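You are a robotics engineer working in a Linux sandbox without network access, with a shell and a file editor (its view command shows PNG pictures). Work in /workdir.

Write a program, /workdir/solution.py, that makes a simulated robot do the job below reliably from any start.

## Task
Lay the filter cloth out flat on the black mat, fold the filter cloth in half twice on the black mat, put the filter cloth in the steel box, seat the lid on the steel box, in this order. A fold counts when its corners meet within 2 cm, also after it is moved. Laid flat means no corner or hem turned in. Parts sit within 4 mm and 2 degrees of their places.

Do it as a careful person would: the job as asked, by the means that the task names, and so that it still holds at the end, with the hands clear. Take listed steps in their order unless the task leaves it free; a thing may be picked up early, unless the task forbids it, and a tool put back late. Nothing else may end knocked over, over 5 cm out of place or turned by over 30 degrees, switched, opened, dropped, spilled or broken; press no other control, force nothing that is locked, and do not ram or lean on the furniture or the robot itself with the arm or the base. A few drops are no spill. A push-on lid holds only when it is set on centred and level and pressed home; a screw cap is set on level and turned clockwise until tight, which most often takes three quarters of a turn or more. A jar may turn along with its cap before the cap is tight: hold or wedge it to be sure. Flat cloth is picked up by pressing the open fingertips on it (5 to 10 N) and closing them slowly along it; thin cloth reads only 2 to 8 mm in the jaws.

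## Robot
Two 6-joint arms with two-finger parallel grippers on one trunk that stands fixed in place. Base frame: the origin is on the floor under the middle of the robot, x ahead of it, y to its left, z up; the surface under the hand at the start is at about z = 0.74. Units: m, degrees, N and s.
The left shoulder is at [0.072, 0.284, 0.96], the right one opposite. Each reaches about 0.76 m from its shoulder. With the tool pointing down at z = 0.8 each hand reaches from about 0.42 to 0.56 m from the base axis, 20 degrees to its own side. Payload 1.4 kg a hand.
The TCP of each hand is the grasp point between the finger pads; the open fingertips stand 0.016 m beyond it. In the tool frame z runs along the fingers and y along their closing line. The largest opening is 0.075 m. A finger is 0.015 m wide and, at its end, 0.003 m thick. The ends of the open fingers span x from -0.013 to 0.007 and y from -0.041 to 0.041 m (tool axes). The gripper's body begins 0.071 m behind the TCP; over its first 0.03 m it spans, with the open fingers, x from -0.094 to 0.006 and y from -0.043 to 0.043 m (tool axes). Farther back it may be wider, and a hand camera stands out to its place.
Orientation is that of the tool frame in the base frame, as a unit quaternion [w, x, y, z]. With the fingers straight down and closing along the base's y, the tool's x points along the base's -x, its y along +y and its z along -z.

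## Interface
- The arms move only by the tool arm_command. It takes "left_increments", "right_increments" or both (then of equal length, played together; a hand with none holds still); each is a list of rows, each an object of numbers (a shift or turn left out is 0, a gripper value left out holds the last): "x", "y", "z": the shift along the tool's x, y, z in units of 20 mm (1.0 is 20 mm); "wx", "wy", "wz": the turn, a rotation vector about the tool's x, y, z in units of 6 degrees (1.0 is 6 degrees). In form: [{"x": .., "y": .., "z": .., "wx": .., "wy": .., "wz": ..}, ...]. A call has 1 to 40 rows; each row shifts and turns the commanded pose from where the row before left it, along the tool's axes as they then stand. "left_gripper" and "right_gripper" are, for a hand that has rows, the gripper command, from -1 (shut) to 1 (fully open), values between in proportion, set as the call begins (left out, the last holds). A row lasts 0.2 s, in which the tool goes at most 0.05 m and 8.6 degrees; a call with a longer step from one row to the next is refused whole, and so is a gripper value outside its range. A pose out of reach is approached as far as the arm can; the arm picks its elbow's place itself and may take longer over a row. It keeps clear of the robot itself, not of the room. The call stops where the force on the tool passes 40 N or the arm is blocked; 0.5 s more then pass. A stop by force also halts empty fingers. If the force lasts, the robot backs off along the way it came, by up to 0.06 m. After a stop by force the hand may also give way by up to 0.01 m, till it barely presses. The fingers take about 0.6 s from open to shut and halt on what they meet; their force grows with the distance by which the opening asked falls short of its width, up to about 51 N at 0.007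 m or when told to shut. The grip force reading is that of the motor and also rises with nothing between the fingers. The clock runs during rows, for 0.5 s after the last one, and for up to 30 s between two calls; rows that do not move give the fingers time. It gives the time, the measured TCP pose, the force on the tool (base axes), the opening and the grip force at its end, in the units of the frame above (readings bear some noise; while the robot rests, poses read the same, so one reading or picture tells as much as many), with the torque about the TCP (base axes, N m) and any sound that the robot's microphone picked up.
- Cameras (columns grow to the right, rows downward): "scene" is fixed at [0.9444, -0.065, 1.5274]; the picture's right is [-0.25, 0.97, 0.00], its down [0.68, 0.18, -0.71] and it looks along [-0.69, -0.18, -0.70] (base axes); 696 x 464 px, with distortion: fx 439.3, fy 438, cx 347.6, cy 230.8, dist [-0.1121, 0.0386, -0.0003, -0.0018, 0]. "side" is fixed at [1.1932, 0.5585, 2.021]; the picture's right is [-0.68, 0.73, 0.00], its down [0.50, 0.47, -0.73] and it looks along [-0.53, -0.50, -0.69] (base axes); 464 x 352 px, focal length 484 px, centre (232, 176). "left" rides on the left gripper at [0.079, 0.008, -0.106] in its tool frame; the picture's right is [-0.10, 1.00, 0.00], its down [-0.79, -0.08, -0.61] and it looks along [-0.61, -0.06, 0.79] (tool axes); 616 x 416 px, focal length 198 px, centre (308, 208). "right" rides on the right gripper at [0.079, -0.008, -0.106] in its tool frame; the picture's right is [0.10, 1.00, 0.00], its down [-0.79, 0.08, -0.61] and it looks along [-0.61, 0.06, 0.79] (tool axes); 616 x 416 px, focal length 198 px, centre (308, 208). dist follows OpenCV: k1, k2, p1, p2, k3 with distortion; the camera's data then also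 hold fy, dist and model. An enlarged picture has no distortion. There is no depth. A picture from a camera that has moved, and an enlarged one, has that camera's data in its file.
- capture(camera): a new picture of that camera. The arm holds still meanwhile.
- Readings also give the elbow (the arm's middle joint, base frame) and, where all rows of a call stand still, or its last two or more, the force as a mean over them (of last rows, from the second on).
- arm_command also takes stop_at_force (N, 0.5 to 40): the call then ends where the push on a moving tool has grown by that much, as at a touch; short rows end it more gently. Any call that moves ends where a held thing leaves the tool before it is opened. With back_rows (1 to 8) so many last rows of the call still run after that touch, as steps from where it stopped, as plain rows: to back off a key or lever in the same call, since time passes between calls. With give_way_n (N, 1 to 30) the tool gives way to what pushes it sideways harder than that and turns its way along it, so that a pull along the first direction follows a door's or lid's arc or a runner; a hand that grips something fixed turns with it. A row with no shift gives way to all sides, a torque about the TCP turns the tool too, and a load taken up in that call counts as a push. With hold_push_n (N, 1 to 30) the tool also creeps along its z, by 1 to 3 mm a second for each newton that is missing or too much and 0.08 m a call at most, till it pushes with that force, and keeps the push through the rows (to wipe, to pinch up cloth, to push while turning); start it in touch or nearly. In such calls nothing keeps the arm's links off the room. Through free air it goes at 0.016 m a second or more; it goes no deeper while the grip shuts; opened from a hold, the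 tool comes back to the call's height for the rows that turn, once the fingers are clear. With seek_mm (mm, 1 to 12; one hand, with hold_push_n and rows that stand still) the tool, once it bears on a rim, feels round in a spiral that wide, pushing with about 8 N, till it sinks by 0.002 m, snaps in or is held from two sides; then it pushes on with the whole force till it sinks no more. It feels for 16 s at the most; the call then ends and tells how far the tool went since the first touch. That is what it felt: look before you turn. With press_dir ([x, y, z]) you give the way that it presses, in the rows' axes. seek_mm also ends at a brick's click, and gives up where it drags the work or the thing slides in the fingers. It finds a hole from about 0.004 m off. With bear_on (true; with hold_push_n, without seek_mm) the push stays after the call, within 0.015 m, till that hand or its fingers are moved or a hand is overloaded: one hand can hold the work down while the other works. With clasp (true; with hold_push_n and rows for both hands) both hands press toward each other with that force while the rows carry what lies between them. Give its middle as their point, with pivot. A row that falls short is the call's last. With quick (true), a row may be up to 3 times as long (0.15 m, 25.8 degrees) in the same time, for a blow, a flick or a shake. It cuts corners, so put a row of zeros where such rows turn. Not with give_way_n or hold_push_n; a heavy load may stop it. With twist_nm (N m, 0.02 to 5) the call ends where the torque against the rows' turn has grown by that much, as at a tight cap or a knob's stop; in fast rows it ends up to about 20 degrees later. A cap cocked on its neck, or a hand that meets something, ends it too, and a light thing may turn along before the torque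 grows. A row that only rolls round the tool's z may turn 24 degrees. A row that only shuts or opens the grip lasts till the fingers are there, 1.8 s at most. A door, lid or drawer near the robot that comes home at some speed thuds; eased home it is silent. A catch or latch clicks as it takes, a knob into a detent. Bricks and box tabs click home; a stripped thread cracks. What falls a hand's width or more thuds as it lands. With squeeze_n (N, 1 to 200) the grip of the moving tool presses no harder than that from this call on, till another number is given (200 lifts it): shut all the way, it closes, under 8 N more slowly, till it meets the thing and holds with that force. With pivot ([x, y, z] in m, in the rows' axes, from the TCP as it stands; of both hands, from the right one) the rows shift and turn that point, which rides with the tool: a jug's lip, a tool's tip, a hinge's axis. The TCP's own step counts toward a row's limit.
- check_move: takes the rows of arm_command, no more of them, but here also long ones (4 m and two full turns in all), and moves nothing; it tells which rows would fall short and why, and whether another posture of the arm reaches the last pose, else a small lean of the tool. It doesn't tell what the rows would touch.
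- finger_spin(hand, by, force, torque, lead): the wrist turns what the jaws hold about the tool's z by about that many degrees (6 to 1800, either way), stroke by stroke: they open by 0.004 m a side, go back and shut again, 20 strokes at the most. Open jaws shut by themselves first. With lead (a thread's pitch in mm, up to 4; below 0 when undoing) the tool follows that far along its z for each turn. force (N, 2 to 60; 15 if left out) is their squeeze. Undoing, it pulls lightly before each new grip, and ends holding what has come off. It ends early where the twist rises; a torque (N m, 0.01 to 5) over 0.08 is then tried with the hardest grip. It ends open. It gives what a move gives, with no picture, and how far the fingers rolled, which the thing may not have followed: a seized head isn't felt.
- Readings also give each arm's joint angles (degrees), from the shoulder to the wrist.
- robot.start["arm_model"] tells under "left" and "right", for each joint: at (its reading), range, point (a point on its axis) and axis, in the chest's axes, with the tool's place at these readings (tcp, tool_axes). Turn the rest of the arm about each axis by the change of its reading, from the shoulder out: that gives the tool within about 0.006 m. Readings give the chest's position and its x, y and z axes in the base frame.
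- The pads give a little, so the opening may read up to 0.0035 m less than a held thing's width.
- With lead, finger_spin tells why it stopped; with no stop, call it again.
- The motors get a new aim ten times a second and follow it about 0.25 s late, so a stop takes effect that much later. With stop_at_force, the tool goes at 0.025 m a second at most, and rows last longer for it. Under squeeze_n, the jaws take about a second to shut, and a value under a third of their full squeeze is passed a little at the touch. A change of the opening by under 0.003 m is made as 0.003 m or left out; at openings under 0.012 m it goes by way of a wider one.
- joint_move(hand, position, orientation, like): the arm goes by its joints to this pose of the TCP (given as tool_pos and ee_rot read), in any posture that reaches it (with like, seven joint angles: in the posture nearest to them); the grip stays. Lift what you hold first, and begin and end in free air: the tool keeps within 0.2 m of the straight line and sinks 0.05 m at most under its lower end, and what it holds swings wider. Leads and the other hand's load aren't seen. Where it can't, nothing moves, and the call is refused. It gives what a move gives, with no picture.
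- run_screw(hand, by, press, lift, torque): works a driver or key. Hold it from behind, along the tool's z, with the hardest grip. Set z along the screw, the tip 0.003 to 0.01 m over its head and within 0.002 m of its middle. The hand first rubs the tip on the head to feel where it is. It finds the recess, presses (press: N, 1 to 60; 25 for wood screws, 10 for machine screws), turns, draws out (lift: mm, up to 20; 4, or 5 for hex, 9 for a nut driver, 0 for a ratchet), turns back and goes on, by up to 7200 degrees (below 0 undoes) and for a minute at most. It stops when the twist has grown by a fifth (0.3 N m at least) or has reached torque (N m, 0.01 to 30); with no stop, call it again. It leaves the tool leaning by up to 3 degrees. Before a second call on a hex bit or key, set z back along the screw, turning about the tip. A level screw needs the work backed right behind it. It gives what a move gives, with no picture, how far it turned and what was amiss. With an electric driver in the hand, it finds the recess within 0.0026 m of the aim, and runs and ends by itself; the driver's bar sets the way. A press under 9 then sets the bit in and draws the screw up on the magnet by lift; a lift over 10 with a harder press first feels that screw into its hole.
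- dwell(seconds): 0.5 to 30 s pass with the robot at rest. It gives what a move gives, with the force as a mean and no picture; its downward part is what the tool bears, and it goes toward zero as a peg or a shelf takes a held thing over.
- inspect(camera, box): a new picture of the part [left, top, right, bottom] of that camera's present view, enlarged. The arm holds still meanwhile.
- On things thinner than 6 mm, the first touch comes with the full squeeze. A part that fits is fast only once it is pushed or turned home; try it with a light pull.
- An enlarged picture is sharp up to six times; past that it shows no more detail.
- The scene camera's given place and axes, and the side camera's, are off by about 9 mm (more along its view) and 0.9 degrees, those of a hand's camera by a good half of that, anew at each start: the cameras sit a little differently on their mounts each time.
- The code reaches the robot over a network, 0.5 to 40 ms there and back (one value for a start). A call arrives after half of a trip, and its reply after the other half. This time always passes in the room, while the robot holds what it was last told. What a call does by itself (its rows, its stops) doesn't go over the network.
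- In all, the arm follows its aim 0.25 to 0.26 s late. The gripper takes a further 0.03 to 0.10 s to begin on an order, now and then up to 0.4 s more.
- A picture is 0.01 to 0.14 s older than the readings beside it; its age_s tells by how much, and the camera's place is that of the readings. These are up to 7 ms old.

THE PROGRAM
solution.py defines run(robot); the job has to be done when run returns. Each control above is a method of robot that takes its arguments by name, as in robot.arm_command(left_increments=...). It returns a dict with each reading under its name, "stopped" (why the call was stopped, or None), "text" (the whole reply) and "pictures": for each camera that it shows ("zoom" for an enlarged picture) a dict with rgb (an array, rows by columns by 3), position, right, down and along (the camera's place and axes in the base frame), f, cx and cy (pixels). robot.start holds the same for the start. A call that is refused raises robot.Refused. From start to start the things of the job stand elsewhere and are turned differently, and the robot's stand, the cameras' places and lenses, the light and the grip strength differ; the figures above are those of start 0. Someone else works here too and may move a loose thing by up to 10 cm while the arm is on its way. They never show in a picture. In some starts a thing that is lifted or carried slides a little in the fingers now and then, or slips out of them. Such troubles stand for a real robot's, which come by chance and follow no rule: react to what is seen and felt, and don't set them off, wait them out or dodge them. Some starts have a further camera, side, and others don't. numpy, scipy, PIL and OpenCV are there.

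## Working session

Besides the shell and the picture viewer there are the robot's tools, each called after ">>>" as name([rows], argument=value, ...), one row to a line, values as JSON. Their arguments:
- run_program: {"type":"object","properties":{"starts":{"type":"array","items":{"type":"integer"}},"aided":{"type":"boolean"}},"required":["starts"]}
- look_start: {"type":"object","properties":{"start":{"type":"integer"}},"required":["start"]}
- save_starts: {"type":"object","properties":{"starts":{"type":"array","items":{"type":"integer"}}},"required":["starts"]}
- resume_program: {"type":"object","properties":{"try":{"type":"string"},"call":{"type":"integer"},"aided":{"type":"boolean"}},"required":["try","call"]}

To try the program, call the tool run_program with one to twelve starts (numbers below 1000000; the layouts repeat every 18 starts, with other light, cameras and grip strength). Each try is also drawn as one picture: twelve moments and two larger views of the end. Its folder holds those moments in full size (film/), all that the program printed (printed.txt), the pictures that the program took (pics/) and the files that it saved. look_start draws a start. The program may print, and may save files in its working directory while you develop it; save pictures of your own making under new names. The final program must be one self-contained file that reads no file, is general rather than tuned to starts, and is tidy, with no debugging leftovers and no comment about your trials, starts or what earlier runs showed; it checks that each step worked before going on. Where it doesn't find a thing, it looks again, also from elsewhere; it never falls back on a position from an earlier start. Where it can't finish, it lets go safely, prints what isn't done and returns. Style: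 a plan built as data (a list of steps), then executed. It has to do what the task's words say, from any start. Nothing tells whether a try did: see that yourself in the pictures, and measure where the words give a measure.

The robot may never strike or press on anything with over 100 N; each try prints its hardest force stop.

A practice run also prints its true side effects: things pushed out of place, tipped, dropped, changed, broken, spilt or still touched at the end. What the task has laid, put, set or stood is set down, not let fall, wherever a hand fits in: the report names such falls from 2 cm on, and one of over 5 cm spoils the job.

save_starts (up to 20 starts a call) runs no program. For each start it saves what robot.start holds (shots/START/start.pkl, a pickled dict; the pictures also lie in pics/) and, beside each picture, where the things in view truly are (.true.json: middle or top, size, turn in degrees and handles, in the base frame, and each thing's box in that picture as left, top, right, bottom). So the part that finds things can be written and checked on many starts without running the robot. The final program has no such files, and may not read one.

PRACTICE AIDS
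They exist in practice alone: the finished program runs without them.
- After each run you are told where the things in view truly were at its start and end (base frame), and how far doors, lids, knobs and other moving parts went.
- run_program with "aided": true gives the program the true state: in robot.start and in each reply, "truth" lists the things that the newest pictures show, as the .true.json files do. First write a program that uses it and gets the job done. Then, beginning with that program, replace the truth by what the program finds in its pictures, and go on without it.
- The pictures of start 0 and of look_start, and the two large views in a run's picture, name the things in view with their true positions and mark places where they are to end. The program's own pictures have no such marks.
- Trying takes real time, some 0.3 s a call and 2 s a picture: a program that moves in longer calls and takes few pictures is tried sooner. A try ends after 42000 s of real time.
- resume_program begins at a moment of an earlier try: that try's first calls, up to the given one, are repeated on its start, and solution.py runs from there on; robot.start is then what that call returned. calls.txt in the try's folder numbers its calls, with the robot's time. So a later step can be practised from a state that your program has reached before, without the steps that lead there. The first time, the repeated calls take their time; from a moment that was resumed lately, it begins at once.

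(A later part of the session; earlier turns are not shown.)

```bash
cd /workdir && cat src/g_cloth_hands.py
```

```text
# ---------------------------------------------------------------- handling the cloth

CLOTH_SIDE = 0.318
LAYER = 0.002
SCOOP_OPENINGS = {1: 0.034, 2: 0.038, 4: 0.046}
SCOOP_STEPS = {1: 0.0013, 2: 0.003, 4: 0.006}
SCOOP_MARGIN = 0.006
SCOOP_DEPTH = 0.02
JAW_SPEED = 0.026
PRESS_FORCE = 2.0
HOVER = 0.09
HOLDING = 0.0011
ELBOW_SPARE = rad(37)


def side_of(hand):
    return 1 if hand.name == 'left' else -1


def upright(hand, tip, facing=None, tilt=0.0):
    """Joint angles for this place with the fingers pointing down as nearly as they can, facing so or as now."""
    way = hand.outward(tip)
    roll = np.clip(hand.q[5] if facing is None else facing - way, JOINT_LOW[5], JOINT_HIGH[5])
    guess = np.r_[hand.joints(tip, grip_axes(way, tilt))[:5], roll]
    return hand.reach(tip, grip_axes(way + roll, tilt, way), guess, np.r_[left_of(direction(way)), 0])


def watch_pose(hand, xy):
    """A pose high by the shoulder from which the hand's camera sees this place clear of the fingers."""
    way, far = hand.outward(xy), norm(xy - hand.foot[:2])
    tilt = np.clip(np.arctan2(far - 0.13, 0.45) - rad(8), rad(12), rad(45))
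    return upright(hand, at(hand.foot[:2] + 0.24 * direction(way), 0.33), way, tilt)


def park_pose(hand):
    """A pose off to the arm's own side, out of the other's way and of the cameras' view."""
    way = hand.outward((0, 0)) / 4 + side_of(hand) * rad(55)
    return upright(hand, at(hand.foot[:2] + 0.27 * direction(way), 0.3), way, rad(20))


def tipped(toward, angle):
    """The turn that tips this level direction downward."""
    return turn(np.r_[left_of(toward), 0] * angle)


class Scoop:
    """A grasp in which one finger holds the cloth down and the other sweeps a corner over the mat up against it."""

    press, aims, lead, narrowest, slide, across = 3.0, 2, 0.0, 0.014, 0.85, 0.0

    def __init__(self, hand, xy, bisector, layers, swing, side, least_tilt):
        self.hand, self.bisector, self.layers, self.least_tilt = hand, bisector, layers, least_tilt
        self.opening, self.step, self.swing = SCOOP_OPENINGS[layers], SCOOP_STEPS[layers], swing
        self.inward = direction(heading(bisector) + self.across + swing)
        self.facing = hand.outward(xy) + wrap(heading(self.inward) + side * np.pi / 2 - hand.outward(xy))
        self.aim_at(xy)

    def aim_at(self, xy):
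        """Take this as the place to be grasped, and tilt the fingers until the arm has room to spare there."""
        hand, self.xy = self.hand, xy
        for self.tilt in np.arange(self.least_tilt, rad(49), rad(2)):
            self.place()
            self.axes = grip_axes(self.facing, self.tilt)
            self.q = hand.joints(at(self.middle), self.leaning(0))
            lifted = hand.joints(at(self.pinch, 0.015), self.leaning(1))
            self.possible = hand.can_take(self.q) and joint_room(lifted) > rad(2)
            if self.possible and min(self.q[2], lifted[2]) > ELBOW_SPARE:
                break
        fingers = hand.fingers(self.q, self.opening)
        self.possible = self.possible and all(thing.gaps(fingers).min() > 0.004 for thing in hand.obstacles.values())
        self.balls = hand.balls(self.q)
        self.cost = (self.tilt / rad(30)) ** 2 + (self.swing / rad(25)) ** 2

    def place(self):
        """Set where the open fingers come down, and where they meet."""
        heel = min(self.tilt / rad(12), 1) * 0.005 * direction(self.facing)
        self.middle = (self.xy + heel + self.inward * (self.opening / 2 - SCOOP_MARGIN)
                       + self.opening / 2 * (self.bisector - self.inward * (self.inward @ self.bisector)))
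        self.pinch = self.middle + self.opening / 2 * self.inward

    def leaning(self, shut):
        """Axes that keep the outer finger on the mat and the inner one on the cloth when the jaws are so far shut."""
        return tipped(self.inward, -self.step / max((1 - shut) * self.opening, self.narrowest)) @ self.axes

    def pose(self, height, xy=None, shut=0.0):
        drop = self.step * min((1 - shut) * self.opening / self.narrowest, 1)
        tip = at(self.middle if xy is None else xy, height + 0.005 * np.sin(self.tilt) + drop / 2)
        return self.hand.reach(tip, self.leaning(shut), self.q, self.axes[:, 1])

    def sighted(self, view, within):
        """Where a view from close by shows the place to be taken; None if it is not there."""
        outline = cloth_outline([view])
        if not len(outline.points):
            return None
        corners = [corner.xy for corner in outline.corners if corner.inward @ self.bisector > 0.3]
        places = sorted(corners, key=lambda xy: norm(xy - self.xy)) + [outline.points[outline.nearest(self.xy)]]
        return next((xy for xy in places if norm(xy - self.xy) < within), None)

    def aimed(self, view, within):
        xy = self.sighted(view, within)
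        if xy is not None:
            self.aim_at(xy)
        return xy is not None

    def miss(self):
        return self.hand.tip[:2] - self.middle

    def amiss(self, rig):
        return not -0.007 < self.miss() @ self.inward < 0.004 or norm(self.miss()) > 0.008

    def sweeping(self, shares):
        """Joint aims with which the sticking joints slide the fingers to their meeting place, as the jaws shut so far."""
        hand, start = self.hand, self.hand.tip[:2]
        path = np.array([self.pose(-0.003, start + shut * (self.pinch - start), shut) for shut in shares])
        moves, usual = path[-1] - path[0], stiction(hand.q)
        ways = np.where(np.abs(moves) > rad(0.5), np.sign(moves), np.sign(hand.aim - hand.q))
        if not self.slide:
            ways = np.where(np.abs(hand.load) > 0.5 * usual, np.sign(hand.load), ways)
        pull = hand.bearing(np.r_[self.inward, 0])
        pull = pull * self.lead / norm(hand.pose(hand.q + pull)[0] - hand.tip)
        hand.goal, hand.load = path[-1], hand.load + pull
        return list(path + hand.load + ways * usual * np.where(ways * hand.load < 0, self.slide or 1, 1))

    def hem(self, toward):
        """The heading of the corner's hem that runs more nearly that way."""
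        angle = wrap(heading(toward) - heading(self.bisector))
        return heading(toward) - angle + np.copysign(np.pi / 4, angle)

    def carrying(self, hem, yaw, over, bend):
        """Axes that keep a line of this heading level, the cloth yawed, turned over about it and bent at the tips."""
        body = left_of(direction(hem)) * np.sign(left_of(direction(hem)) @ self.bisector)
        return about_z(yaw) @ tipped(body, over) @ tipped(self.inward, bend - np.pi / 2) @ self.axes


class EdgeScoop(Scoop):
    """A scoop of a place on the cloth's edge, the bisector standing square to it."""

    def sighted(self, view, within):
        outline = cloth_outline([view])
        xy = outline.crossing(self.xy, self.bisector) if len(outline.points) else None
        return xy if xy is not None and norm(xy - self.xy) < within else None


class Pinch(Scoop):
    """A grasp in which both fingers press on the cloth, either side of the bisector, and gather it up."""

    press, aims, across, inset = 7.0, 1, np.pi / 2, 0.05

    def place(self):
        self.middle = self.pinch = self.xy + self.inset * self.bisector
        self.step = 0.0


class LinePinch(Pinch, EdgeScoop):
    """A pinch at the end of a printed line."""

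    aims, inset = 4, 0.018

    def amiss(self, rig):
        """Whether the fingertips, where they have come down, are off the edge or off the line between them."""
        across, tip = left_of(self.bisector), self.hand.tip
        line = printed_line([rig.glance(self.hand)], tip[:2], self.bisector, (0.0, 0.02), tip[2] - MAT_Z, 0.009)
        note('   line', self.hand.name[0], None if line is None else np.array([(line - self.xy) @ across, (tip[:2] - line) @ across]))
        if line is not None:
            self.xy = self.xy + ((line - self.xy) @ across) * across
            self.place()
        return not -0.007 < self.miss() @ self.bisector < 0.004 or abs(self.miss() @ across) > 0.0015


def scoop_options(hand, corner, layers=1, tilts=(0,), swings=(0, 15, -15, 30, -30), kind=Scoop):
    """The scoops of this corner that the hand can make, the easiest first."""
    options = [kind(hand, corner.xy, corner.inward, layers, rad(swing), side, rad(tilt))
               for swing in swings for side in (1, -1) for tilt in tilts]
    return sorted((scoop for scoop in options if scoop.possible), key=lambda scoop: scoop.cost)


def touch_down(rig, scoops):
    """Set the open fingertips on their places, again where they miss."""
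    rig.line({s.hand: [s.pose(0.024)] for s in scoops}, rows=3)
    astray, leads = scoops, dict.fromkeys(scoops, 0.0)
    for left in reversed(range(scoops[0].aims)):
        rig.line({s.hand: [s.pose(0.009, s.middle + leads[s])] for s in astray}, rows=2)
        rig.line({s.hand: [s.pose(-0.003, s.middle + leads[s])] for s in astray}, speed=0.03,
                 loads={s.hand: s.hand.bearing(-s.press * UP) for s in astray})
        note(' miss', *[np.array([s.miss() @ s.bisector, s.miss() @ left_of(s.bisector)]) for s in astray])
        astray = [s for s in astray if s.amiss(rig)]
        if not left or not astray:
            break
        leads = {s: leads[s] - 0.7 * s.miss() for s in astray}
        rig.line({s.hand: [s.pose(0.02, s.middle + leads[s])] for s in astray}, rows=2)


def sweep(rig, scoops):
    """Shut the jaws slowly while each hand follows the place where its fingers are to meet."""
    closed = JAW_SPEED * ROW_TIME * np.arange(max(s.opening for s in scoops) / JAW_SPEED / ROW_TIME + 2)
    aims = {s.hand: s.sweeping(np.minimum(closed / s.opening, 1)) for s in scoops}
    rig.command({hand: list(np.linspace(hand.aim, path[0], 3)[1:]) for hand, path in aims.items()})
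    stage_scoop('ready', scoops)
    rig.command({hand: path[1:] for hand, path in aims.items()}, **rig.set_jaws(dict.fromkeys(aims, 0.0)), squeeze_n=30)
    if max(hand.width for hand in aims) > 0.006:
        rig.rest(0.5)
    note('  swept', *[f'w{s.hand.width * 1e4:.0f} lag {(s.pinch - s.hand.tip[:2]) @ s.inward * 1e3:.0f} z{(s.hand.tip[2] - MAT_Z) * 1e3:.1f}' for s in scoops])
    stage_scoop('shut', scoops)
    for scoop in scoops:
        scoop.pinch = scoop.hand.tip[:2]
    rig.line({s.hand: [s.pose(0.016, s.pinch, 1)] for s in scoops}, speed=0.1)


def take(rig, scoops, within=0.025):
    """Look closely, set the open fingers down and sweep the cloth up; whether all hands hold it."""
    idle = {hand: park_pose(hand) for hand in rig.hands if all(s.hand is not hand for s in scoops) and hand.opening}
    for tried, steeper in enumerate((1.0, 1.4, 0.5)):
        if not rig.travel({s.hand: s.pose(HOVER) for s in scoops} | idle, openings={s.hand: s.opening for s in scoops}):
            return False
        idle = {}
        for scoop in scoops:
            scoop.step *= steeper
            stage_variant(scoop, tried)
            if not scoop.aimed(rig.look(scoop.hand.name), within + 0.01 * tried):
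                note('aim failed')
                return False
        touch_down(rig, scoops)
        note(*[f'press {s.hand.name[0]} {(s.xy * 1e3).round()} in {np.degrees(heading(s.inward)):.0f} face {np.degrees(s.facing):.0f} tilt {np.degrees(s.tilt):.0f} z{(s.hand.tip[2] - MAT_Z) * 1e3:.0f} off {s.miss() @ s.bisector * 1e3:.0f},{s.miss() @ left_of(s.bisector) * 1e3:.0f} F{s.hand.force[2]:.0f} step {s.step * 1e3:.1f} |' for s in scoops])
        stage_scoop('down', scoops)
        sweep(rig, scoops)
        stage_scoop('held', scoops)
        scoops = [s for s in scoops if s.hand.width < HOLDING]
        if not scoops:
            return True
        rig.line({s.hand: [s.pose(0.008, s.xy + SCOOP_DEPTH * s.bisector, 1)] for s in scoops}, speed=0.05)
        let_go(rig, [scoop.hand for scoop in scoops])
    return False


def let_go(rig, hands, opening=0.018):
    """Open the fingers a little and draw them back off the cloth."""
    rig.grip(dict.fromkeys(hands, opening), rows=2)
    routes = {}
    for hand in hands:
        tip, axes = hand.pose()
        routes[hand] = [hand.reach(tip - back * axes[:, 2] + up * UP, axes, hand.q)
                        for back, up in ((0.024, 0.006), (0.04, 0.03))]
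    rig.line(routes, speed=0.12)


def pinch_anywhere(rig, outline):
    """Pinch the cloth up where it is deepest and a hand gets at it; that hand, or None."""
    depth = cv2.distanceTransform(np.uint8(outline.mask), cv2.DIST_L2, 3)[::12, ::12]
    cells = np.argwhere(depth > 8)
    for xy in TABLE_GRID.place(12 * cells[np.argsort(-depth[tuple(cells.T)])])[:80]:
        hand = min(rig.hands, key=lambda hand: norm(xy - hand.foot[:2]))
        low, high = (upright(hand, at(xy, height), hand.outward(xy)) for height in (0.002, 0.12))
        clear = all(thing.gaps(hand.fingers(low, 0.04)).min() > 0.006 for thing in rig.obstacles.values())
        if clear and not rig.obstacles['lid'].outside(xy) < 0 and norm(hand.pose(low)[0] - at(xy)) < 0.006:
            rig.travel({hand: high, rig.other(hand): park_pose(rig.other(hand))}, openings={hand: 0.04})
            rig.line({hand: [upright(hand, at(xy, 0.03))]}, speed=0.12)
            rig.line({hand: [low]}, speed=0.03, loads={hand: hand.bearing(-PRESS_FORCE * UP, low)})
            rig.grip({hand: 0.0}, rows=9, squeeze_n=30)
            rig.line({hand: [high]}, speed=0.12)
            return hand if hand.width > HOLDING else None
    return None


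def put_down(rig):
    """Lower whatever the hands still hold to just over the mat, and let it go."""
    for hand in rig.hands:
        if hand.opening == 0 and hand.width > HOLDING and hand.tip[2] > MAT_Z + 0.04:
            side = side_of(hand)
            place = np.clip(hand.tip[:2] * [1, side], [-0.12, 0.08], [0.05, 0.14]) * [1, side]
            rig.line({hand: [upright(hand, at(place, 0.015))]}, speed=0.15)
        if hand.opening == 0:
            let_go(rig, [hand], 0.03)
```

```bash
cd /workdir && cat src/h_cloth_steps.py
```

```text
# ---------------------------------------------------------------- spreading

LAYING = ((0.3, 0.295, 85, -35), (0.2, 0.19, 70, -5), (0.11, 0.09, 45, 20), (0.05, 0.035, 20, 40), (0, 0.014, 0, 50))


class Site:
    """Where the cloth is to lie: its middle, and the way that leads from its near hem to its far one."""

    def __init__(self, middle, ahead):
        self.middle, self.ahead, self.left = np.array(middle), direction(ahead), left_of(direction(ahead))

    def xy(self, ahead, left=0.0):
        return self.middle + ahead * self.ahead + left * self.left


def choose_site(rig):
    near = max(-0.205, rig.left.foot[0] / 2 + rig.right.foot[0] / 2 + 0.245)
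    return Site((near + CLOTH_SIDE / 2, 0.025), 0.0)


class Hold:
    """A corner in the jaws, and how the hand must turn to lay the cloth ahead of it on the site."""

    def __init__(self, scoop, toward, site):
        self.scoop, self.hand, self.hem = scoop, scoop.hand, scoop.hem(toward)
        self.yaw = heading(toward) - self.hem + wrap(heading(-side_of(self.hand) * site.left) - heading(toward))
        self.flips = direction(heading(scoop.bisector) + self.yaw) @ site.ahead < 0

    def joints(self, tip, share, steep, bend, guess):
        """For the cloth turned so far to the site, falling away ahead so steeply and bent so at the fingertips."""
        over, bend = (np.pi - steep, -bend) if self.flips else (steep, bend)
        yaw = share * self.yaw
        return self.hand.reach(tip, self.scoop.carrying(self.hem, yaw, over, bend), guess,
                               np.r_[direction(self.hem + yaw), 0])

    def strain(self, site):
        """How far the wrist would fall short of keeping the hem untwisted."""
        lying = self.scoop.facing + self.yaw - self.flips * side_of(self.hand) * np.pi / 2
        hanging = lying + side_of(self.hand) * np.pi / 4
        rolls = [facing - self.hand.outward(site.xy(ahead, side_of(self.hand) * 0.14))
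                 for facing, ahead in ((hanging, 0.2), (lying, -0.15))]
        return sum((max(abs(roll) - rad(112), 0) / rad(60)) ** 2 for roll in rolls)


def best_pair(rig, site, corners, limit):
    """The cheapest scoops of two corners, by the left hand and the right, that keep the arms apart."""
    choices = [[(s.cost + min(Hold(s, other.xy - corner.xy, site).strain(site), 2.5), s)
                for s in scoop_options(hand, corner)]
               for hand, corner, other in zip(rig.hands, corners, corners[::-1])]
    pairs = sorted(((a + b, s, t) for a, s in choices[0] for b, t in choices[1]), key=lambda pair: pair[0])
    return next(((cost, [s, t]) for cost, s, t in pairs if cost < limit and gap_between(s.balls, t.balls) > 0.03),
                (np.inf, None))


def shunning(corner, shunned):
    return sum(cost for xy, cost in shunned if norm(corner.xy - xy) < 0.03)


def choose_hem(rig, site, outline, shunned):
    """Scoops for the two pointed places of the outline that most likely span a whole hem."""
    def corner_cost(corner):
        return min(corner.doubt, 12) / 4 + min(corner.blunt / 0.012, 1) + shunning(corner, shunned)

    pairs = [(corner_cost(a) + corner_cost(b) + abs(norm(a.xy - b.xy) - CLOTH_SIDE + 0.01) / 0.04
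              + min(outline.bulge(a.xy, b.xy) / 0.03, 2), a, b)
             for a, b in permutations(outline.corners, 2)
             if norm(a.xy - b.xy) > 0.18 and unit(a.xy - b.xy) @ site.left > -0.35]
    best = (np.inf, None)
    for cost, *corners in sorted(pairs, key=lambda pair: pair[0]):
        extra, scoops = best_pair(rig, site, corners, 2 * (best[0] - cost)) if cost < best[0] else (0, None)
        if scoops:
            best = (cost + extra / 2, scoops)
    note('hem cost', float(best[0]))
    return best[1]


def choose_corner(rig, outline, shunned):
    """A scoop, by the left hand if it can, of the place of the outline that is most likely a corner."""
    options = [(min(corner.doubt, 30) / 3 + scoop.cost + 4 * (hand is rig.right) + 2 * shunning(corner, shunned), scoop)
               for corner in outline.corners for hand in rig.hands for scoop in scoop_options(hand, corner, kind=Pinch)[:1]]
    return [min(options, key=lambda option: option[0])[1]] if options else None


def trail_out(rig, site, hand):
    """Hang the cloth by one corner and trail it over the mat, which brings its other corners out."""
    side = side_of(hand)
    start, end = site.xy(0.14, 0.02 - 0.17 * side), site.xy(-0.11, 0.03 + 0.16 * side)
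    facing = hand.outward(site.middle)
    rise = [upright(hand, at((hand.tip[:2] + start) / 2, 0.28)), upright(hand, at(start, 0.46), facing)]
    fall = [upright(hand, at(start + share * (end - start), height), facing)
            for share, height in ((0.14, 0.39), (0.8, 0.09), (1, 0.012))]
    if rig.line({hand: rise}, speed=0.25) and rig.line({hand: fall}, speed=0.18):
        let_go(rig, [hand], 0.03)


def hang_and_lay(rig, site, scoops):
    """Lift the cloth by two places, draw it taut, and lay it out by drawing it toward the robot."""
    left, right = rig.hands
    holds = [Hold(s, t.xy - s.xy, site) for s, t in (scoops, scoops[::-1])]
    middle, across = (left.tip + right.tip)[:2] / 2, (left.tip - right.tip)[:2]
    swing, span = wrap(heading(site.left) - heading(across)), norm(across)
    front = 0.01 - CLOTH_SIDE / 2
    top = site.xy(front + 0.34)

    def lead(stops, **options):
        routes = {hand: [hand.q] for hand in rig.hands}
        for xy, width, height, share, steep, bend in stops:
            way = direction(heading(across) + share * swing)
            for hold in holds:
                tip = at(xy + side_of(hold.hand) * width / 2 * way, height)
                routes[hold.hand].append(hold.joints(tip, share, steep(hold), bend(hold), routes[hold.hand][-1]))
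        if not rig.line({hand: route[1:] for hand, route in routes.items()}, **options):
            raise Failed('a corner was lost on the way')

    def rising(share):
        return (lambda hold: np.pi / 2 * (2 - share if hold.flips else share),
                lambda hold: (1 - share) * np.pi / 2 * (-1 if hold.flips else 1) - share * rad(45))

    def fixed(steep, bend):
        return lambda hold: rad(steep), lambda hold: rad(bend)

    lead([(middle + share ** 2 * (top - middle), max(0.96 * span, share * 0.2), 0.02 + 0.32 * share ** 0.7, share,
           *rising(share ** 0.6)) for share in (0.1, 0.25, 0.5, 0.75, 1)], speed=0.22)
    for _ in range(8):
        span = norm(left.tip - right.tip)
        lead([(top, span + 0.03, 0.34, 1, *rising(1))], speed=0.05)
        if norm(left.tip - right.tip) < span + 0.018:
            break
    span = norm(left.tip - right.tip)
    note('taut', float(span), 'flips', [h.flips for h in holds], [round(np.degrees(h.yaw)) for h in holds])
    aside = np.array([max(-0.13 - site.xy(front)[0], 0.02), 0.035]) * (span > CLOTH_SIDE + 0.035)
    lead([(site.xy(front + ahead) + aside * (1 - ahead / 0.3), span + 0.008, height, 1, *fixed(steep, bend))
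          for ahead, height, steep, bend in LAYING], speed=0.16)
    stage('laid', scoops)


def flaw(outline, site):
    """How far the outline is from the whole square lying on the mat; under 1, no corner or hem is turned in."""
    quad = outline.quad(site.ahead)
    if quad is None:
        return np.inf
    sides = [(a.xy, b.xy) for a, b in zip(quad, quad[1:] + quad[:1])]
    note('quad', 'sides', np.array([norm(a - b) for a, b in sides]), 'bulge', np.array([outline.bulge(a, b, 0.03) for a, b in sides]), 'blunt', np.array([c.blunt for c in quad]), 'angle', [round(np.degrees(c.angle)) for c in quad])
    return max([(1 - outline.area / CLOTH_SIDE ** 2) / 0.04]
               + [max(c.blunt / 0.009, (np.abs(c.xy) - MAT_HALF).max() / 0.008) for c in quad]
               + [max((CLOTH_SIDE - norm(a - b)) / 0.016, outline.bulge(a, b, 0.03) / 0.012) for a, b in sides])


def lies_flat(job):
    return flaw(job.cloth, job.site) < min(0.8 + 0.1 * job.tries[spread_cloth], 1.5)


def spread_cloth(job):
    """One round of spreading: lay the cloth out by a hem or, where none shows, trail it out by a corner."""
    rig, site, outline = job.rig, job.site, job.cloth
    if not len(outline.points):
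        raise Failed('the cloth is not in view')
    heap = outline.area < 0.035 and np.ptp(outline.points, axis=0).max() < 0.27 or outline.middle[1] > 0.2
    stuck = job.lays >= 3 and outline.area < 0.9 * CLOTH_SIDE ** 2
    scoops = (not heap and not stuck and choose_hem(rig, site, outline, job.shunned)
              or choose_corner(rig, outline, job.shunned))
    if not scoops or job.misses >= 3:
        hand, job.shunned, job.lays, job.misses = pinch_anywhere(rig, outline), [], 0, 0
        return hand and trail_out(rig, site, hand)
    if not take(rig, scoops, 0.035):
        job.shunned, job.misses = job.shunned + [(scoop.xy, 3.0) for scoop in scoops], job.misses + 1
    elif len(scoops) == 2:
        job.shunned, job.lays, job.misses = [], job.lays + 1, 0
        hang_and_lay(rig, site, scoops)
        job.shunned = [(hand.tip[:2], 1.0) for hand in rig.hands]
        let_go(rig, rig.hands)
    else:
        trail_out(rig, site, scoops[0].hand)
        job.shunned, job.lays, job.misses = [], 0, 0


# ---------------------------------------------------------------- folding

End = namedtuple('End', 'xy inward')
HANG_HEIGHT = 0.178
TRAILING = ((0.235, 0.168, -5, 45), (0.195, 0.147, -5, 40), (0.14, 0.125, -5, 40), (0.08, 0.08, -5, 45),
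            (0.025, 0.03, 0, 48), (0, 0.012, 0, 50))


def line_ends(job, along):
    """The two ends of the printed line that halves the cloth and runs about that way, the one behind first."""
    middle, _, angle = cv2.minAreaRect(np.float32(job.cloth.points))
    along = direction(heading(along) + wrap(rad(angle) - heading(along), np.pi / 2))
    half = np.ptp(job.cloth.points @ along) / 2
    places = [printed_line(job.views, middle - half * way, way, (0.02, 0.06), LAYER, 0.025) for way in (along, -along)]
    if any(xy is None for xy in places):
        raise Failed('the line to fold on does not show')
    along = unit(places[1] - places[0])
    return [End(job.cloth.crossing(xy, along), way) for xy, way in zip(places, (along, -along))]


def pinch_line(rig, hand, end, ahead, tilt):
    """Pinch the cloth up at this end of the line, the fingers pointing ahead by this tilt at least."""
    options = [pinch for pinch in scoop_options(hand, end, 1, (tilt,), (0,), LinePinch) if direction(pinch.facing) @ ahead > 0]
    if not options or not take(rig, options, 0.015):
        raise Failed('the line cannot be taken')
    return options[0]


def lead_line(rig, grips, way, stops, speed):
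    """Lead the pinches through stops that give each its place, its height and how far it points against the way."""
    routes = {grip.hand: [grip.hand.q] for grip in grips}
    for stop in stops:
        for grip, (xy, height, trailing) in zip(grips, stop):
            axes = tipped(way, rad(trailing)) @ about_z(wrap(heading(way) - heading(grip.inward), np.pi)) @ grip.axes
            routes[grip.hand].append(grip.hand.reach(at(xy, height), axes, routes[grip.hand][-1], np.r_[left_of(way), 0]))
    if not rig.line({hand: route[1:] for hand, route in routes.items()}, speed) or min(hand.width for hand in routes) < HOLDING:
        raise Failed('the cloth was lost on the way')


def folding_place(job):
    """Where the middle of the cloth is to lie once folded: ahead between the arms, and clear of the box."""
    site, between = job.site, (job.rig.left.foot + job.rig.right.foot)[:2] / 2
    clear = np.clip(0.333 - (between - job.box.middle) @ site.left, 0, 0.05)
    return site.xy(-0.003, (between - site.middle) @ site.left + clear)


def fold_once(job):
    """Lift the cloth by its middle line, so that both halves hang from it, and lay them down on one side."""
    rig, ahead = job.rig, job.site.ahead
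    near_end, far_end = line_ends(job, ahead)
    place = folding_place(job)
    far_hand = min(rig.hands, key=lambda hand: norm(far_end.xy - hand.foot[:2]) + 2 * norm(place - hand.foot[:2]))
    way = side_of(far_hand) * job.site.left
    far = pinch_line(rig, far_hand, far_end, ahead, 36)
    lead_line(rig, [far], way, [[(far.pinch, 0.018, 40)]], 0.1)
    grips = [pinch_line(rig, rig.other(far_hand), near_end, ahead, 6), far]
    start = np.array([grip.pinch for grip in grips])
    end = place + CLOTH_SIDE / 4 * way
    halves = np.outer([-0.5, 0.5], ahead)
    top = end - TRAILING[0][0] * way + norm(start[1] - start[0]) * halves
    lead_line(rig, grips, way, [zip(start + share * (top - start), [rise * HANG_HEIGHT] * 2, (-12, 42))
                                for share, rise in ((0.05, 0.4), (0.25, 0.8), (0.5, 1), (0.9, 1))], 0.16)
    lead_line(rig, grips, way, [zip(top + 0.02 * halves, [TRAILING[0][1]] * 2, TRAILING[0][2:])], 0.05)
    span = (far.hand.tip - grips[0].hand.tip)[:2] @ ahead + 0.004
    note('  span', np.array([norm(start[1] - start[0]), span]))
    stage('hanging', grips, 0.17)
    lead_line(rig, grips, way, [zip(end - back * way + span * halves, [height] * 2, trailing)
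                                for back, height, *trailing in TRAILING[1:]], 0.12)
    stage('laid', grips, 0.17)
    let_go(rig, rig.hands)


FOLD_ARC = ((0.03, 0.09), (0.11, 0.22), (0.3, 0.35), (0.5, 0.39), (0.68, 0.33), (0.83, 0.2), (0.95, 0.06), (1, 0))


def fold_route(scoop, other, goal, arc=FOLD_ARC):
    """Joint angles that carry a scooped corner over onto the goal, and how badly the arm manages that."""
    hand, hem = scoop.hand, scoop.hem(other.xy - scoop.xy)
    along = direction(hem)
    held = scoop.pinch - scoop.xy - 0.004 * scoop.inward
    start, end = scoop.xy + held, goal - held + 2 * (held @ along) * along
    route, strain = [scoop.q], 0.0
    for share, rise in arc:
        tip = at(start + share * (end - start), 0.015 + rise * norm(end - start))
        over = np.pi - 2 * np.arctan2(rise, share)
        relief = turn([0, scoop.tilt * (0.35 * np.sin(over) + 0.3 * over / np.pi), 0])
        axes = scoop.carrying(hem, 0, over, np.pi / 2 - over * 135 / 180) @ relief
        route.append(hand.reach(tip, axes, route[-1], np.r_[along, 0]))
        place, actual = hand.pose(route[-1])
        strain = max(strain, norm(place - tip) / 0.002 + norm((axes.T - actual.T) @ np.r_[along, 0]) / 0.3)
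    return route[1:], strain + norm(turn_vector(axes.T @ actual)) / rad(30)


def plan_fold(rig, corners, goals):
    """The cost and the scoops, by the left hand and the right, that best carry the corners onto the goals."""
    choices = []
    for hand, corner, other, goal in zip(rig.hands, corners, corners[::-1], goals):
        choices.append([])
        for scoop in scoop_options(hand, corner, 2, (0, 24), (side_of(hand) * VARIANT['swing'],)):
            route, strain = fold_route(scoop, other, goal, FOLD_ARC[1::2])
            stops = np.array([scoop.pose(HOVER), scoop.q] + route)
            between = interp1d(range(len(stops)), stops, axis=0)(np.linspace(0, len(stops) - 1, 2 * len(stops) - 1))
            choices[-1].append((scoop.cost + strain, scoop, [hand.balls(q) for q in between]))
    plans = [(a + b + max(0.03 - min(map(gap_between, left_balls, right_balls)), 0) / 0.005, [s, t])
             for a, s, left_balls in choices[0] for b, t, right_balls in choices[1]]
    return min(plans, key=lambda plan: plan[0], default=(np.inf, None))


def fold_again(job):
    """Scoop up the two far corners and carry them over onto the near ones."""
    rig = job.rig
    near_left, far_left, far_right, near_right = job.cloth.quad(job.site.ahead)
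    goals = (near_left.xy, near_right.xy)
    cost, scoops = plan_fold(rig, (far_left, far_right), goals)
    note('fold plan', float(cost), *goals)
    if not scoops or not take(rig, scoops, 0.02):
        raise Failed('the corners cannot be taken')
    routes = {s.hand: fold_route(s, t, goal)[0] for s, t, goal in zip(scoops, scoops[::-1], goals)}
    for part in (slice(0, 2), slice(2, 6), slice(6, None)):
        if not rig.line({hand: route[part] for hand, route in routes.items()}, speed=0.12):
            raise Failed('a corner was lost on the way')
        stage_fold(part.start, scoops)
    rig.settle(rig.hands)
    stage_fold('end', scoops)
    let_go(rig, rig.hands)


def has_shape(outline, short, long):
    """Whether the outline fills a rectangle with these sides; a flap that is off makes it wider or leaves it gaps."""
    if not len(outline.points):
        return False
    sides = sorted(cv2.minAreaRect(np.float32(outline.points))[1])
    note('shape', np.array(sides), 'fill', outline.area / (short * long))
    return sides[0] < short + VARIANT['wide'] and sides[1] < long + VARIANT['long'] and outline.area > VARIANT['fill'] * short * long


def folded_once(job):
    return has_shape(job.cloth, CLOTH_SIDE / 2, CLOTH_SIDE) and job.cloth.quad(job.site.ahead) is not None


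def folded_twice(job):
    return has_shape(job.cloth, CLOTH_SIDE / 2, CLOTH_SIDE / 2)
```

```bash
cd /workdir && cat src/d_motion.py
```

```text
# ---------------------------------------------------------------- motion

JOINT_SIGNS = {'left': np.array([-1, 1, 1, 1, 1, 1]), 'right': np.array([1, 1, 1, 1, -1, -1])}
JOINT_STIFFNESS = np.array([80., 80, 80, 10, 10, 10])
JOINT_EASE = np.array([1, 1, 1, 0.5, 0.3, 0.3])
OPEN = 0.075
ROW_TIME = 0.2
GRIPPER_BALLS = np.array([[-0.044, 0, -0.12, 0.04], [-0.066, 0, -0.085, 0.045], [-0.022, 0, -0.085, 0.045],
                          [0.04, 0, -0.105, 0.014], [0.085, 0, -0.112, 0.021], [-0.02, 0, -0.045, 0.032],
                          [-0.008, 0, -0.015, 0.02], [-0.003, 0, 0.005, 0.012]])
PLATE = np.array([[-0.09, -0.432, 0.795], [0.161, 0.432, 0.858]])
PLATE_MARGINS = np.array([0.017, 0.015, 0.017, 0.017, 0.034, 0.035, 0.015, 0.016, 0.038, 0.038, 0.048])
ARM_GAP = 0.02


def grip_axes(facing, tilt=0.0, tilt_heading=None):
    """Tool axes with the camera looking along facing, and the fingers tilted toward tilt_heading."""
    toward = facing if tilt_heading is None else tilt_heading
    return turn(-tilt * np.r_[left_of(direction(toward)), 0]) @ about_z(facing) @ FINGERS_DOWN


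def gap_between(balls, others):
    return (norm(balls[:, None, :3] - others[:, :3], axis=2) - balls[:, 3:] - others[:, 3]).min()


def tip_jacobian(q):
    def tip(angles):
        tcp, axes = chain(angles)[3:]
        return tcp + axes @ TCP_TO_TIP
    return np.array([(tip(q + 1e-4 * e) - tip(q)) / 1e-4 for e in np.eye(6)]).T


class Hand:
    """One arm, addressed by the true pose of the point between its fingertips."""

    def __init__(self, name, survey, start, obstacles):
        self.name, self.survey, self.obstacles = name, survey, obstacles
        self.read(start)
        self.aim = self.q.copy()
        self.goal = self.q.copy()
        self.load, self.support, self.burden = np.zeros(6), np.zeros(6), 0.0
        self.opening, self.astray = OPEN, False

    def read(self, reply):
        angles = np.array(reply[self.name + '_joint angles'])[[0, 1, 3, 4, 5, 6]]
        self.q = rad(angles - [0, 0, 0, 0, 90, 0]) * JOINT_SIGNS[self.name]
        self.width = reply[self.name + '_grip_width']
        self.force = self.survey.stand()[1] @ reply[self.name + '_wrist_force']

    @property
    def foot(self):
        return self.survey.foot_pose(self.name)[0]

    def pose(self, q=None):
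        tcp, axes = self.survey.tool_pose(self.name, self.q if q is None else q)
        return tcp + axes @ TCP_TO_TIP, axes

    @property
    def tip(self):
        return self.pose()[0]

    def joints(self, tip, axes):
        return self.survey.joints_for(self.name, tip - axes @ TCP_TO_TIP, axes)

    def crowding(self, q):
        """How far each part of the hand intrudes on the room kept round the robot, the table and the things on it."""
        balls = self.balls(q)[-11:]
        shift, swing = self.survey.stand()
        centres = (balls[:, :3] - shift) @ swing
        gaps = [norm(centres - np.clip(centres, *PLATE), axis=1) - balls[:, 3] - PLATE_MARGINS,
                norm(balls[3:, :2] - self.foot[:2], axis=1) - balls[3:, 3] - 0.07,
                balls[:-3, 2] - balls[:-3, 3] - MAT_Z - 0.015]
        gaps += [thing.gaps(balls[:-2]) - 0.013 for thing in self.obstacles.values()]
        return np.maximum(-np.concatenate(gaps), 0)

    def can_take(self, q, intrusion=0.0):
        return joint_room(q) > rad(2) and self.crowding(q).max() <= intrusion

    def reach(self, tip, axes, guess=None, hinge=None):
        """Joint angles that put the fingertips there, the axes turned as little as need be, and that about the hinge."""
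        def misfit(q):
            place, actual = self.pose(q)
            error = turn_vector(actual @ axes.T)
            error = error if hinge is None else error - 0.7 * (error @ hinge) * hinge
            return np.r_[(place - tip) / 0.0005, error / rad(10), self.crowding(q) / 0.001]

        low, high = JOINT_LOW + rad(2), JOINT_HIGH - rad(2)
        q = self.joints(tip, axes)
        guess = q if guess is None else guess
        if self.can_take(q) and abs(q[5] - guess[5]) < np.pi:
            return q
        return least_squares(misfit, np.clip(guess, low + 0.01, high - 0.01), bounds=(low, high), ftol=1e-3,
                             max_nfev=60).x

    def shifted(self, q, tip):
        """Joint angles near these that bring the fingertips to this place nearby."""
        for _ in range(3):
            slopes = self.survey.foot_pose(self.name)[1] @ tip_jacobian(q) * JOINT_EASE
            step = slopes.T @ np.linalg.solve(slopes @ slopes.T + 1e-4 * np.eye(3), tip - self.pose(q)[0])
            q = np.clip(q + JOINT_EASE * step, JOINT_LOW - rad(2), JOINT_HIGH + rad(2))
        return q

    def outward(self, xy):
        return heading(np.asarray(xy)[:2] - self.foot[:2])

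    def balls(self, q=None):
        """Balls (x, y, z, radius) that cover the arm; the last eight are the hand."""
        q = (self.q if q is None else q) + self.survey.x[self.survey.part[self.name]][:6]
        elbow, joint, wrist, tcp, axes = chain(q)
        motor = wrist + 0.055 * np.cross(about_z(q[0])[:, 1], unit(joint - wrist))
        centres = np.vstack([np.linspace(0 * elbow, elbow, 6), np.linspace(elbow, joint, 6), wrist, motor,
                             tcp + GRIPPER_BALLS[:, :3] @ axes.T])
        foot, lean = self.survey.foot_pose(self.name)
        return np.c_[foot + centres @ lean.T, np.r_[np.full(14, 0.042), GRIPPER_BALLS[:, 3]]]

    def fingers(self, q, opening):
        """Balls that cover the fingers at this opening."""
        tip, axes = self.pose(q)
        return np.array([np.r_[tip + axes @ [x, side * (opening / 2 + y), z], radius] for side in (1, -1)
                         for x, y, z, radius in ((0, 0, -0.006, 0.008), (-0.004, 0.002, -0.024, 0.012),
                                                 (-0.01, 0.004, -0.045, 0.018))])

    def bearing(self, force, q=None):
        """The joint offsets with which the fingertips exert this force."""
        return tip_jacobian(self.q if q is None else q).T @ (self.survey.stand()[1].T @ force) / JOINT_STIFFNESS

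    def aims_along(self, path, load):
        """Joint aims that make the sticking joints follow the path, bear the hand's burden and end with this load."""
        usual = stiction(self.q)
        lead = np.clip(self.aim - self.q - self.load - self.support, -1.8 * usual, 1.8 * usual)
        ways = first_ways = np.sign(lead)
        surplus = np.maximum(np.abs(lead) - usual, -rad(0.15)) * (np.abs(lead) > 0.6 * usual) * (not self.load.any())
        driven, last, aims = np.zeros(6, bool), self.q, []
        for k, q in enumerate(path):
            moves, presses = np.abs(q - last) > rad(0.1), np.abs(load) > 0.5 * usual
            ways = np.where(presses, np.sign(load), np.where(moves, np.sign(q - last), ways))
            driven, last = driven | moves | presses, np.where(moves, q, last)
            kept = (ways == first_ways) * (np.abs(q - self.q) < rad(15)) * ~presses
            lead = lead + driven * np.clip(ways * (stiction(q) + kept * surplus) - lead, -rad(1.6), rad(1.6))
            share = min((k + 1) / max(len(path) - 1, 1), 1)
            self.support = self.bearing(self.burden * UP, q) if self.burden else np.zeros(6)
            aims.append(q + lead + self.support + self.load + share * (load - self.load))
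        return aims


def row_between(before, after):
    """The row that leads from one set of joint angles to another."""
    (tcp, axes), (next_tcp, next_axes) = chain(before)[3:], chain(after)[3:]
    numbers = np.r_[axes.T @ (next_tcp - tcp) / 0.02, turn_vector(axes.T @ next_axes) / rad(6)]
    return dict(zip(('x', 'y', 'z', 'wx', 'wy', 'wz'), numbers.tolist()))


def row_length(before, after):
    """That row's share of the longest step allowed."""
    numbers = list(row_between(before, after).values())
    return max(norm(numbers[:3]) * 0.02 / 0.049, norm(numbers[3:]) * 6 / 8.4)


def short_steps(before, after):
    """The way between two sets of joint angles for each hand, cut into steps that a row can make."""
    parts = int(np.ceil(max(row_length(a, b) for a, b in zip(before, after))))
    if parts <= 1:
        return [after]
    stops = np.linspace(before, after, parts + 1)
    return [step for a, b in zip(stops, stops[1:]) for step in short_steps(a, b)]


def paced(path):
    """The path (steps by hands by joints), slowed where it is fast and eased in and out."""
    lengths = np.array([max(max(row_length(a, b) for a, b in zip(before, after)), np.abs(after - before).max() / rad(13))
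                        for before, after in zip(path, path[1:])])
    gone = np.cumsum(lengths) - lengths / 2
    allowed = np.minimum(np.sqrt(0.04 + np.minimum(0.5 * gone, 0.22 * (lengths.sum() - gone))), 0.86)
    times = np.r_[0, np.cumsum(np.maximum(lengths / allowed, 1))]
    return interp1d(times, path, axis=0)(np.linspace(0, times[-1], int(np.ceil(times[-1] - 0.01)) + 1))


class Rig:
    """Both arms and all cameras."""

    def __init__(self, robot, survey):
        self.robot, self.survey, self.obstacles, self.time = robot, survey, {}, 0.0
        self.left, self.right = self.hands = [Hand(name, survey, robot.start, self.obstacles) for name in HANDS]

    def other(self, hand):
        return self.right if hand is self.left else self.left

    def hidden(self, view):
        """Where the robot may stand between the camera and the table."""
        mask = np.uint8(~view.clear_of_gripper())
        shift, swing = self.survey.stand()
        plate = np.array([[x, y, z] for x in np.linspace(*PLATE[:, 0], 3) for y in np.linspace(*PLATE[:, 1], 9)
                          for z in PLATE[:, 2]]) @ swing.T + shift
        plate = plate[(plate - view.place) @ view.axes[:, 2] > 0.05]
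        if len(plate):
            cv2.fillConvexPoly(mask, cv2.convexHull(np.int32(view.project(plate))), 1)
        for hand in self.hands:
            for ball in hand.balls()[:0 if hand.name == view.camera else None]:
                depth = (ball[:3] - view.place) @ view.axes[:, 2]
                if depth > 0.1:
                    radius = (ball[3] + 0.022) * view.focal[0] * norm(ball[:3] - view.place) / depth ** 2
                    cv2.circle(mask, tuple(int(n) for n in view.project(ball[:3])), int(radius), 1, -1)
        return mask > 0

    def read(self, reply):
        for hand in self.hands:
            hand.read(reply)
        self.time = reply['time_s']
        return reply

    def anchor(self, hand):
        """Make the pose where the hand is its commanded pose, which is unknown after a row fell short."""
        q = hand.q.copy()
        tcp, axes = chain(q)[3:]
        angles = np.degrees(q * JOINT_SIGNS[hand.name]) + [0, 0, 0, 0, 90, 0]
        with suppress(self.robot.Refused):
            self.read(self.robot.joint_move(hand=hand.name, position=(self.survey.foot[hand.name] + tcp).tolist(),
                                            orientation=np.roll(Rotation.from_matrix(axes).as_quat(), 1).tolist(),
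                                            like=np.insert(angles, 2, 0).tolist()))
            hand.aim, hand.astray = q, False
        note('anchor', hand.name, not hand.astray)

    def command(self, steps, **arguments):
        """One call that leads the hands' aims through these steps; its reply, and the number of rows that ran."""
        for hand, aims in steps.items():
            arguments[hand.name + '_increments'] = [row_between(a, b) for a, b in zip([hand.aim] + aims, aims)]
        reply = self.read(self.robot.arm_command(**arguments))
        short = dict(re.findall(r'(\w+) hand out of reach.*?row (\d+)', reply['text'])) if len(steps) == 2 else {}
        count = min([len(aims)] + [int(row) for row in short.values()])
        for hand, aims in steps.items():
            hand.aim, hand.astray = aims[count - 1], hand.astray or hand.name in short
            if reply['stopped']:
                hand.aim, hand.goal, hand.astray = hand.q.copy(), hand.q.copy(), False
                hand.load, hand.support = np.zeros(6), np.zeros(6)
            if hand.astray and hand.tip[2] > MAT_Z + 0.025:
                self.anchor(hand)
        return reply, count

    def set_jaws(self, openings):
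        for hand, opening in openings.items():
            hand.opening = opening
        return {hand.name + '_gripper': float(2 * opening / OPEN - 1) for hand, opening in openings.items()}

    def play(self, paths, openings=None, loads=None, **options):
        """Run joint paths of equal length; False if the robot stopped short of their end."""
        hands, aims = list(paths), []
        path = paced(np.stack([[hand.q] + list(paths[hand]) for hand in hands], 1))
        for k, hand in enumerate(hands):
            load = (loads or {}).get(hand, np.zeros(6))
            aims.append(hand.aims_along(list(path[1:, k]) + [path[-1, k]], load))
            hand.goal, hand.load = path[-1, k], load
        steps = [np.array([hand.aim for hand in hands])]
        for step in np.stack(aims, 1):
            steps += short_steps(steps[-1], step)
        steps, jaws, setbacks = steps[1:], self.set_jaws(openings or {}), 0
        while steps:
            chunk = (short_steps(np.array([hand.aim for hand in hands]), steps[0]) + steps[1:])
            reply, count = self.command({hand: [step[k] for step in chunk[:40]] for k, hand in enumerate(hands)},
                                        **jaws, **options)
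            setbacks += count < len(chunk[:40])
            if reply['stopped'] or 'meet the other arm' in reply['text'] or setbacks > 3:
                return False
            steps, jaws = chunk[count:], {}
        return True

    def skirt(self, before, after, depth=3):
        """The step from one set of joint angles to the next, with more stops where it would cut close by something."""
        middle = {hand: (before[hand] + q) / 2 for hand, q in after.items()}
        cutting = [hand for hand, q in middle.items() if hand.crowding(q).max() > 0.007]
        if not cutting or not depth:
            return [after]
        for hand in cutting:
            place = (hand.pose(before[hand])[0] + hand.pose(after[hand])[0]) / 2
            middle[hand] = hand.reach(place, hand.pose(middle[hand])[1], middle[hand])
        if any(hand.crowding(middle[hand]).max() > 0.007 for hand in cutting):
            return [after]
        return self.skirt(before, middle, depth - 1) + self.skirt(middle, after, depth - 1)

    def trace(self, routes, speed, rows=1, arcs=False):
        """Joint paths that lead the fingertips in step through lists of joint angles, straight or round the shoulder."""
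        steps = [{hand: hand.q for hand in routes}]
        stops = {hand: [(hand.pose(q)[0], q) for q in [hand.q] + route] for hand, route in routes.items()}
        for k in range(len(next(iter(routes.values())))):
            legs = {hand: stop[k] + stop[k + 1] for hand, stop in stops.items()}
            count = max(max(norm(end - tip) / (speed * ROW_TIME), np.abs(end_q - q).max() / rad(12))
                        for tip, q, end, end_q in legs.values())
            for share in np.linspace(0, 1, max(int(np.ceil(count)), rows) + 1)[1:]:
                step = {}
                for hand, (tip, q, end, end_q) in legs.items():
                    place = tip + share * (end - tip)
                    if arcs:
                        radii = norm(np.array([tip, end])[:, :2] - hand.foot[:2], axis=1)
                        place[:2] = hand.foot[:2] + np.interp(share, [0, 1], radii) * direction(hand.outward(place))
                    step[hand] = hand.shifted(q + share * (end_q - q), place)
                    if share < 1 and hand.crowding(step[hand]).max() > 0.003:
                        step[hand] = hand.reach(place, hand.pose(step[hand])[1], step[hand])
                steps += self.skirt(steps[-1], step)
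        return {hand: [step[hand] for step in steps[1:]] for hand in routes}

    def line(self, routes, speed=0.2, rows=1, **extras):
        return self.play(self.trace(routes, speed, rows), **extras)

    def swing(self, goals, **extras):
        """Go to these joint angles by the shortest way."""
        count = int(max(np.abs(q - hand.q).max() / rad(12) for hand, q in goals.items())) + 2
        return self.play({hand: np.linspace(hand.q, q, count)[1:] for hand, q in goals.items()}, **extras)

    def travel(self, goals, **extras):
        """Go through free air to these joint angles, one hand waiting for the other where they would meet."""
        paths = self.trace({hand: [q] for hand, q in goals.items()}, 0.25, arcs=True)
        count = len(next(iter(paths.values())))
        balls = [[hand.balls(q) for q in [hand.q] + paths.get(hand, [hand.q] * count)] for hand in self.hands]

        def steps(wait):
            return np.clip(np.arange(count + abs(wait) + 1)[:, None] - np.maximum([wait, -wait], 0), 0, count)

        def gap(wait):
            return min(gap_between(balls[0][i], balls[1][j]) for i, j in steps(wait))

        wait = max((0, -count // 2, count // 2, -count, count), key=lambda wait: min(gap(wait), ARM_GAP))
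        return self.play({hand: [([hand.q] + paths[hand])[k] for k in ks[1:]]
                          for hand, ks in zip(self.hands, steps(wait).T) if hand in goals}, **extras)

    def settle(self, hands, within=0.003, tries=2):
        """Nudge the joints until the fingertips rest where they were last sent."""
        for _ in range(tries):
            astray = [hand for hand in hands if norm(hand.tip - hand.pose(hand.goal)[0]) > within]
            if astray:
                self.play({hand: [hand.goal] for hand in astray})

    def grip(self, openings, rows=2, **options):
        """Set the fingers' openings while the arms keep their aim."""
        self.command({hand: [hand.aim] * rows for hand in openings}, **self.set_jaws(openings), **options)

    def rest(self, seconds):
        self.read(self.robot.dwell(seconds=seconds))

    def look(self, camera):
        """A new picture; that of a hand camera is fitted to the mat."""
        for pause in (0, 1.0):
            if pause:
                self.rest(pause)
            view = self.survey.view(camera, self.robot.capture(camera=camera)['pictures'][camera])
            view.registered = camera not in HANDS or self.survey.register(view)
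            if view.registered:
                break
        view.hidden = self.hidden(view)
        return view

    def glance(self, hand):
        """A new picture of a hand's camera, placed by the arm's readings alone."""
        return self.survey.view(hand.name, self.robot.capture(camera=hand.name)['pictures'][hand.name])

    def zoom(self, view, points, margin=0.0):
        """An enlarged picture, from where the view was taken, of the part round these points."""
        spots = np.array([point + margin * np.array([x, y, 0]) for point in points for x in (-1, 1) for y in (-1, 1)])
        pixels, size = view.project(spots), np.array(view.rgb.shape[1::-1])
        span = size * np.clip((np.ptp(pixels, axis=0) / size).max(), 1 / 6, 1)
        corner = np.clip((pixels.min(0) + pixels.max(0) - span) / 2, 0, size - span)
        box = [int(n) for n in np.r_[corner, corner + span]]
        close = self.survey.view(view.camera, self.robot.inspect(camera=view.camera, box=box)['pictures']['zoom'])
        close.place, close.axes = view.place, view.axes
        close.hidden = self.hidden(close)
        return close

    def fixed_views(self, points, margin=0.0):
        """Enlarged pictures of these points from the cameras that stand in the room."""
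        return [self.zoom(self.survey.view(*start), points, margin) for start in self.survey.fixed.items()]

    def close_views(self, hands, points, margin):
        """Enlarged pictures of these points from the cameras in the room and those of these hands."""
        return self.fixed_views(points, margin) + [self.zoom(self.look(hand.name), points, margin) for hand in hands]
```

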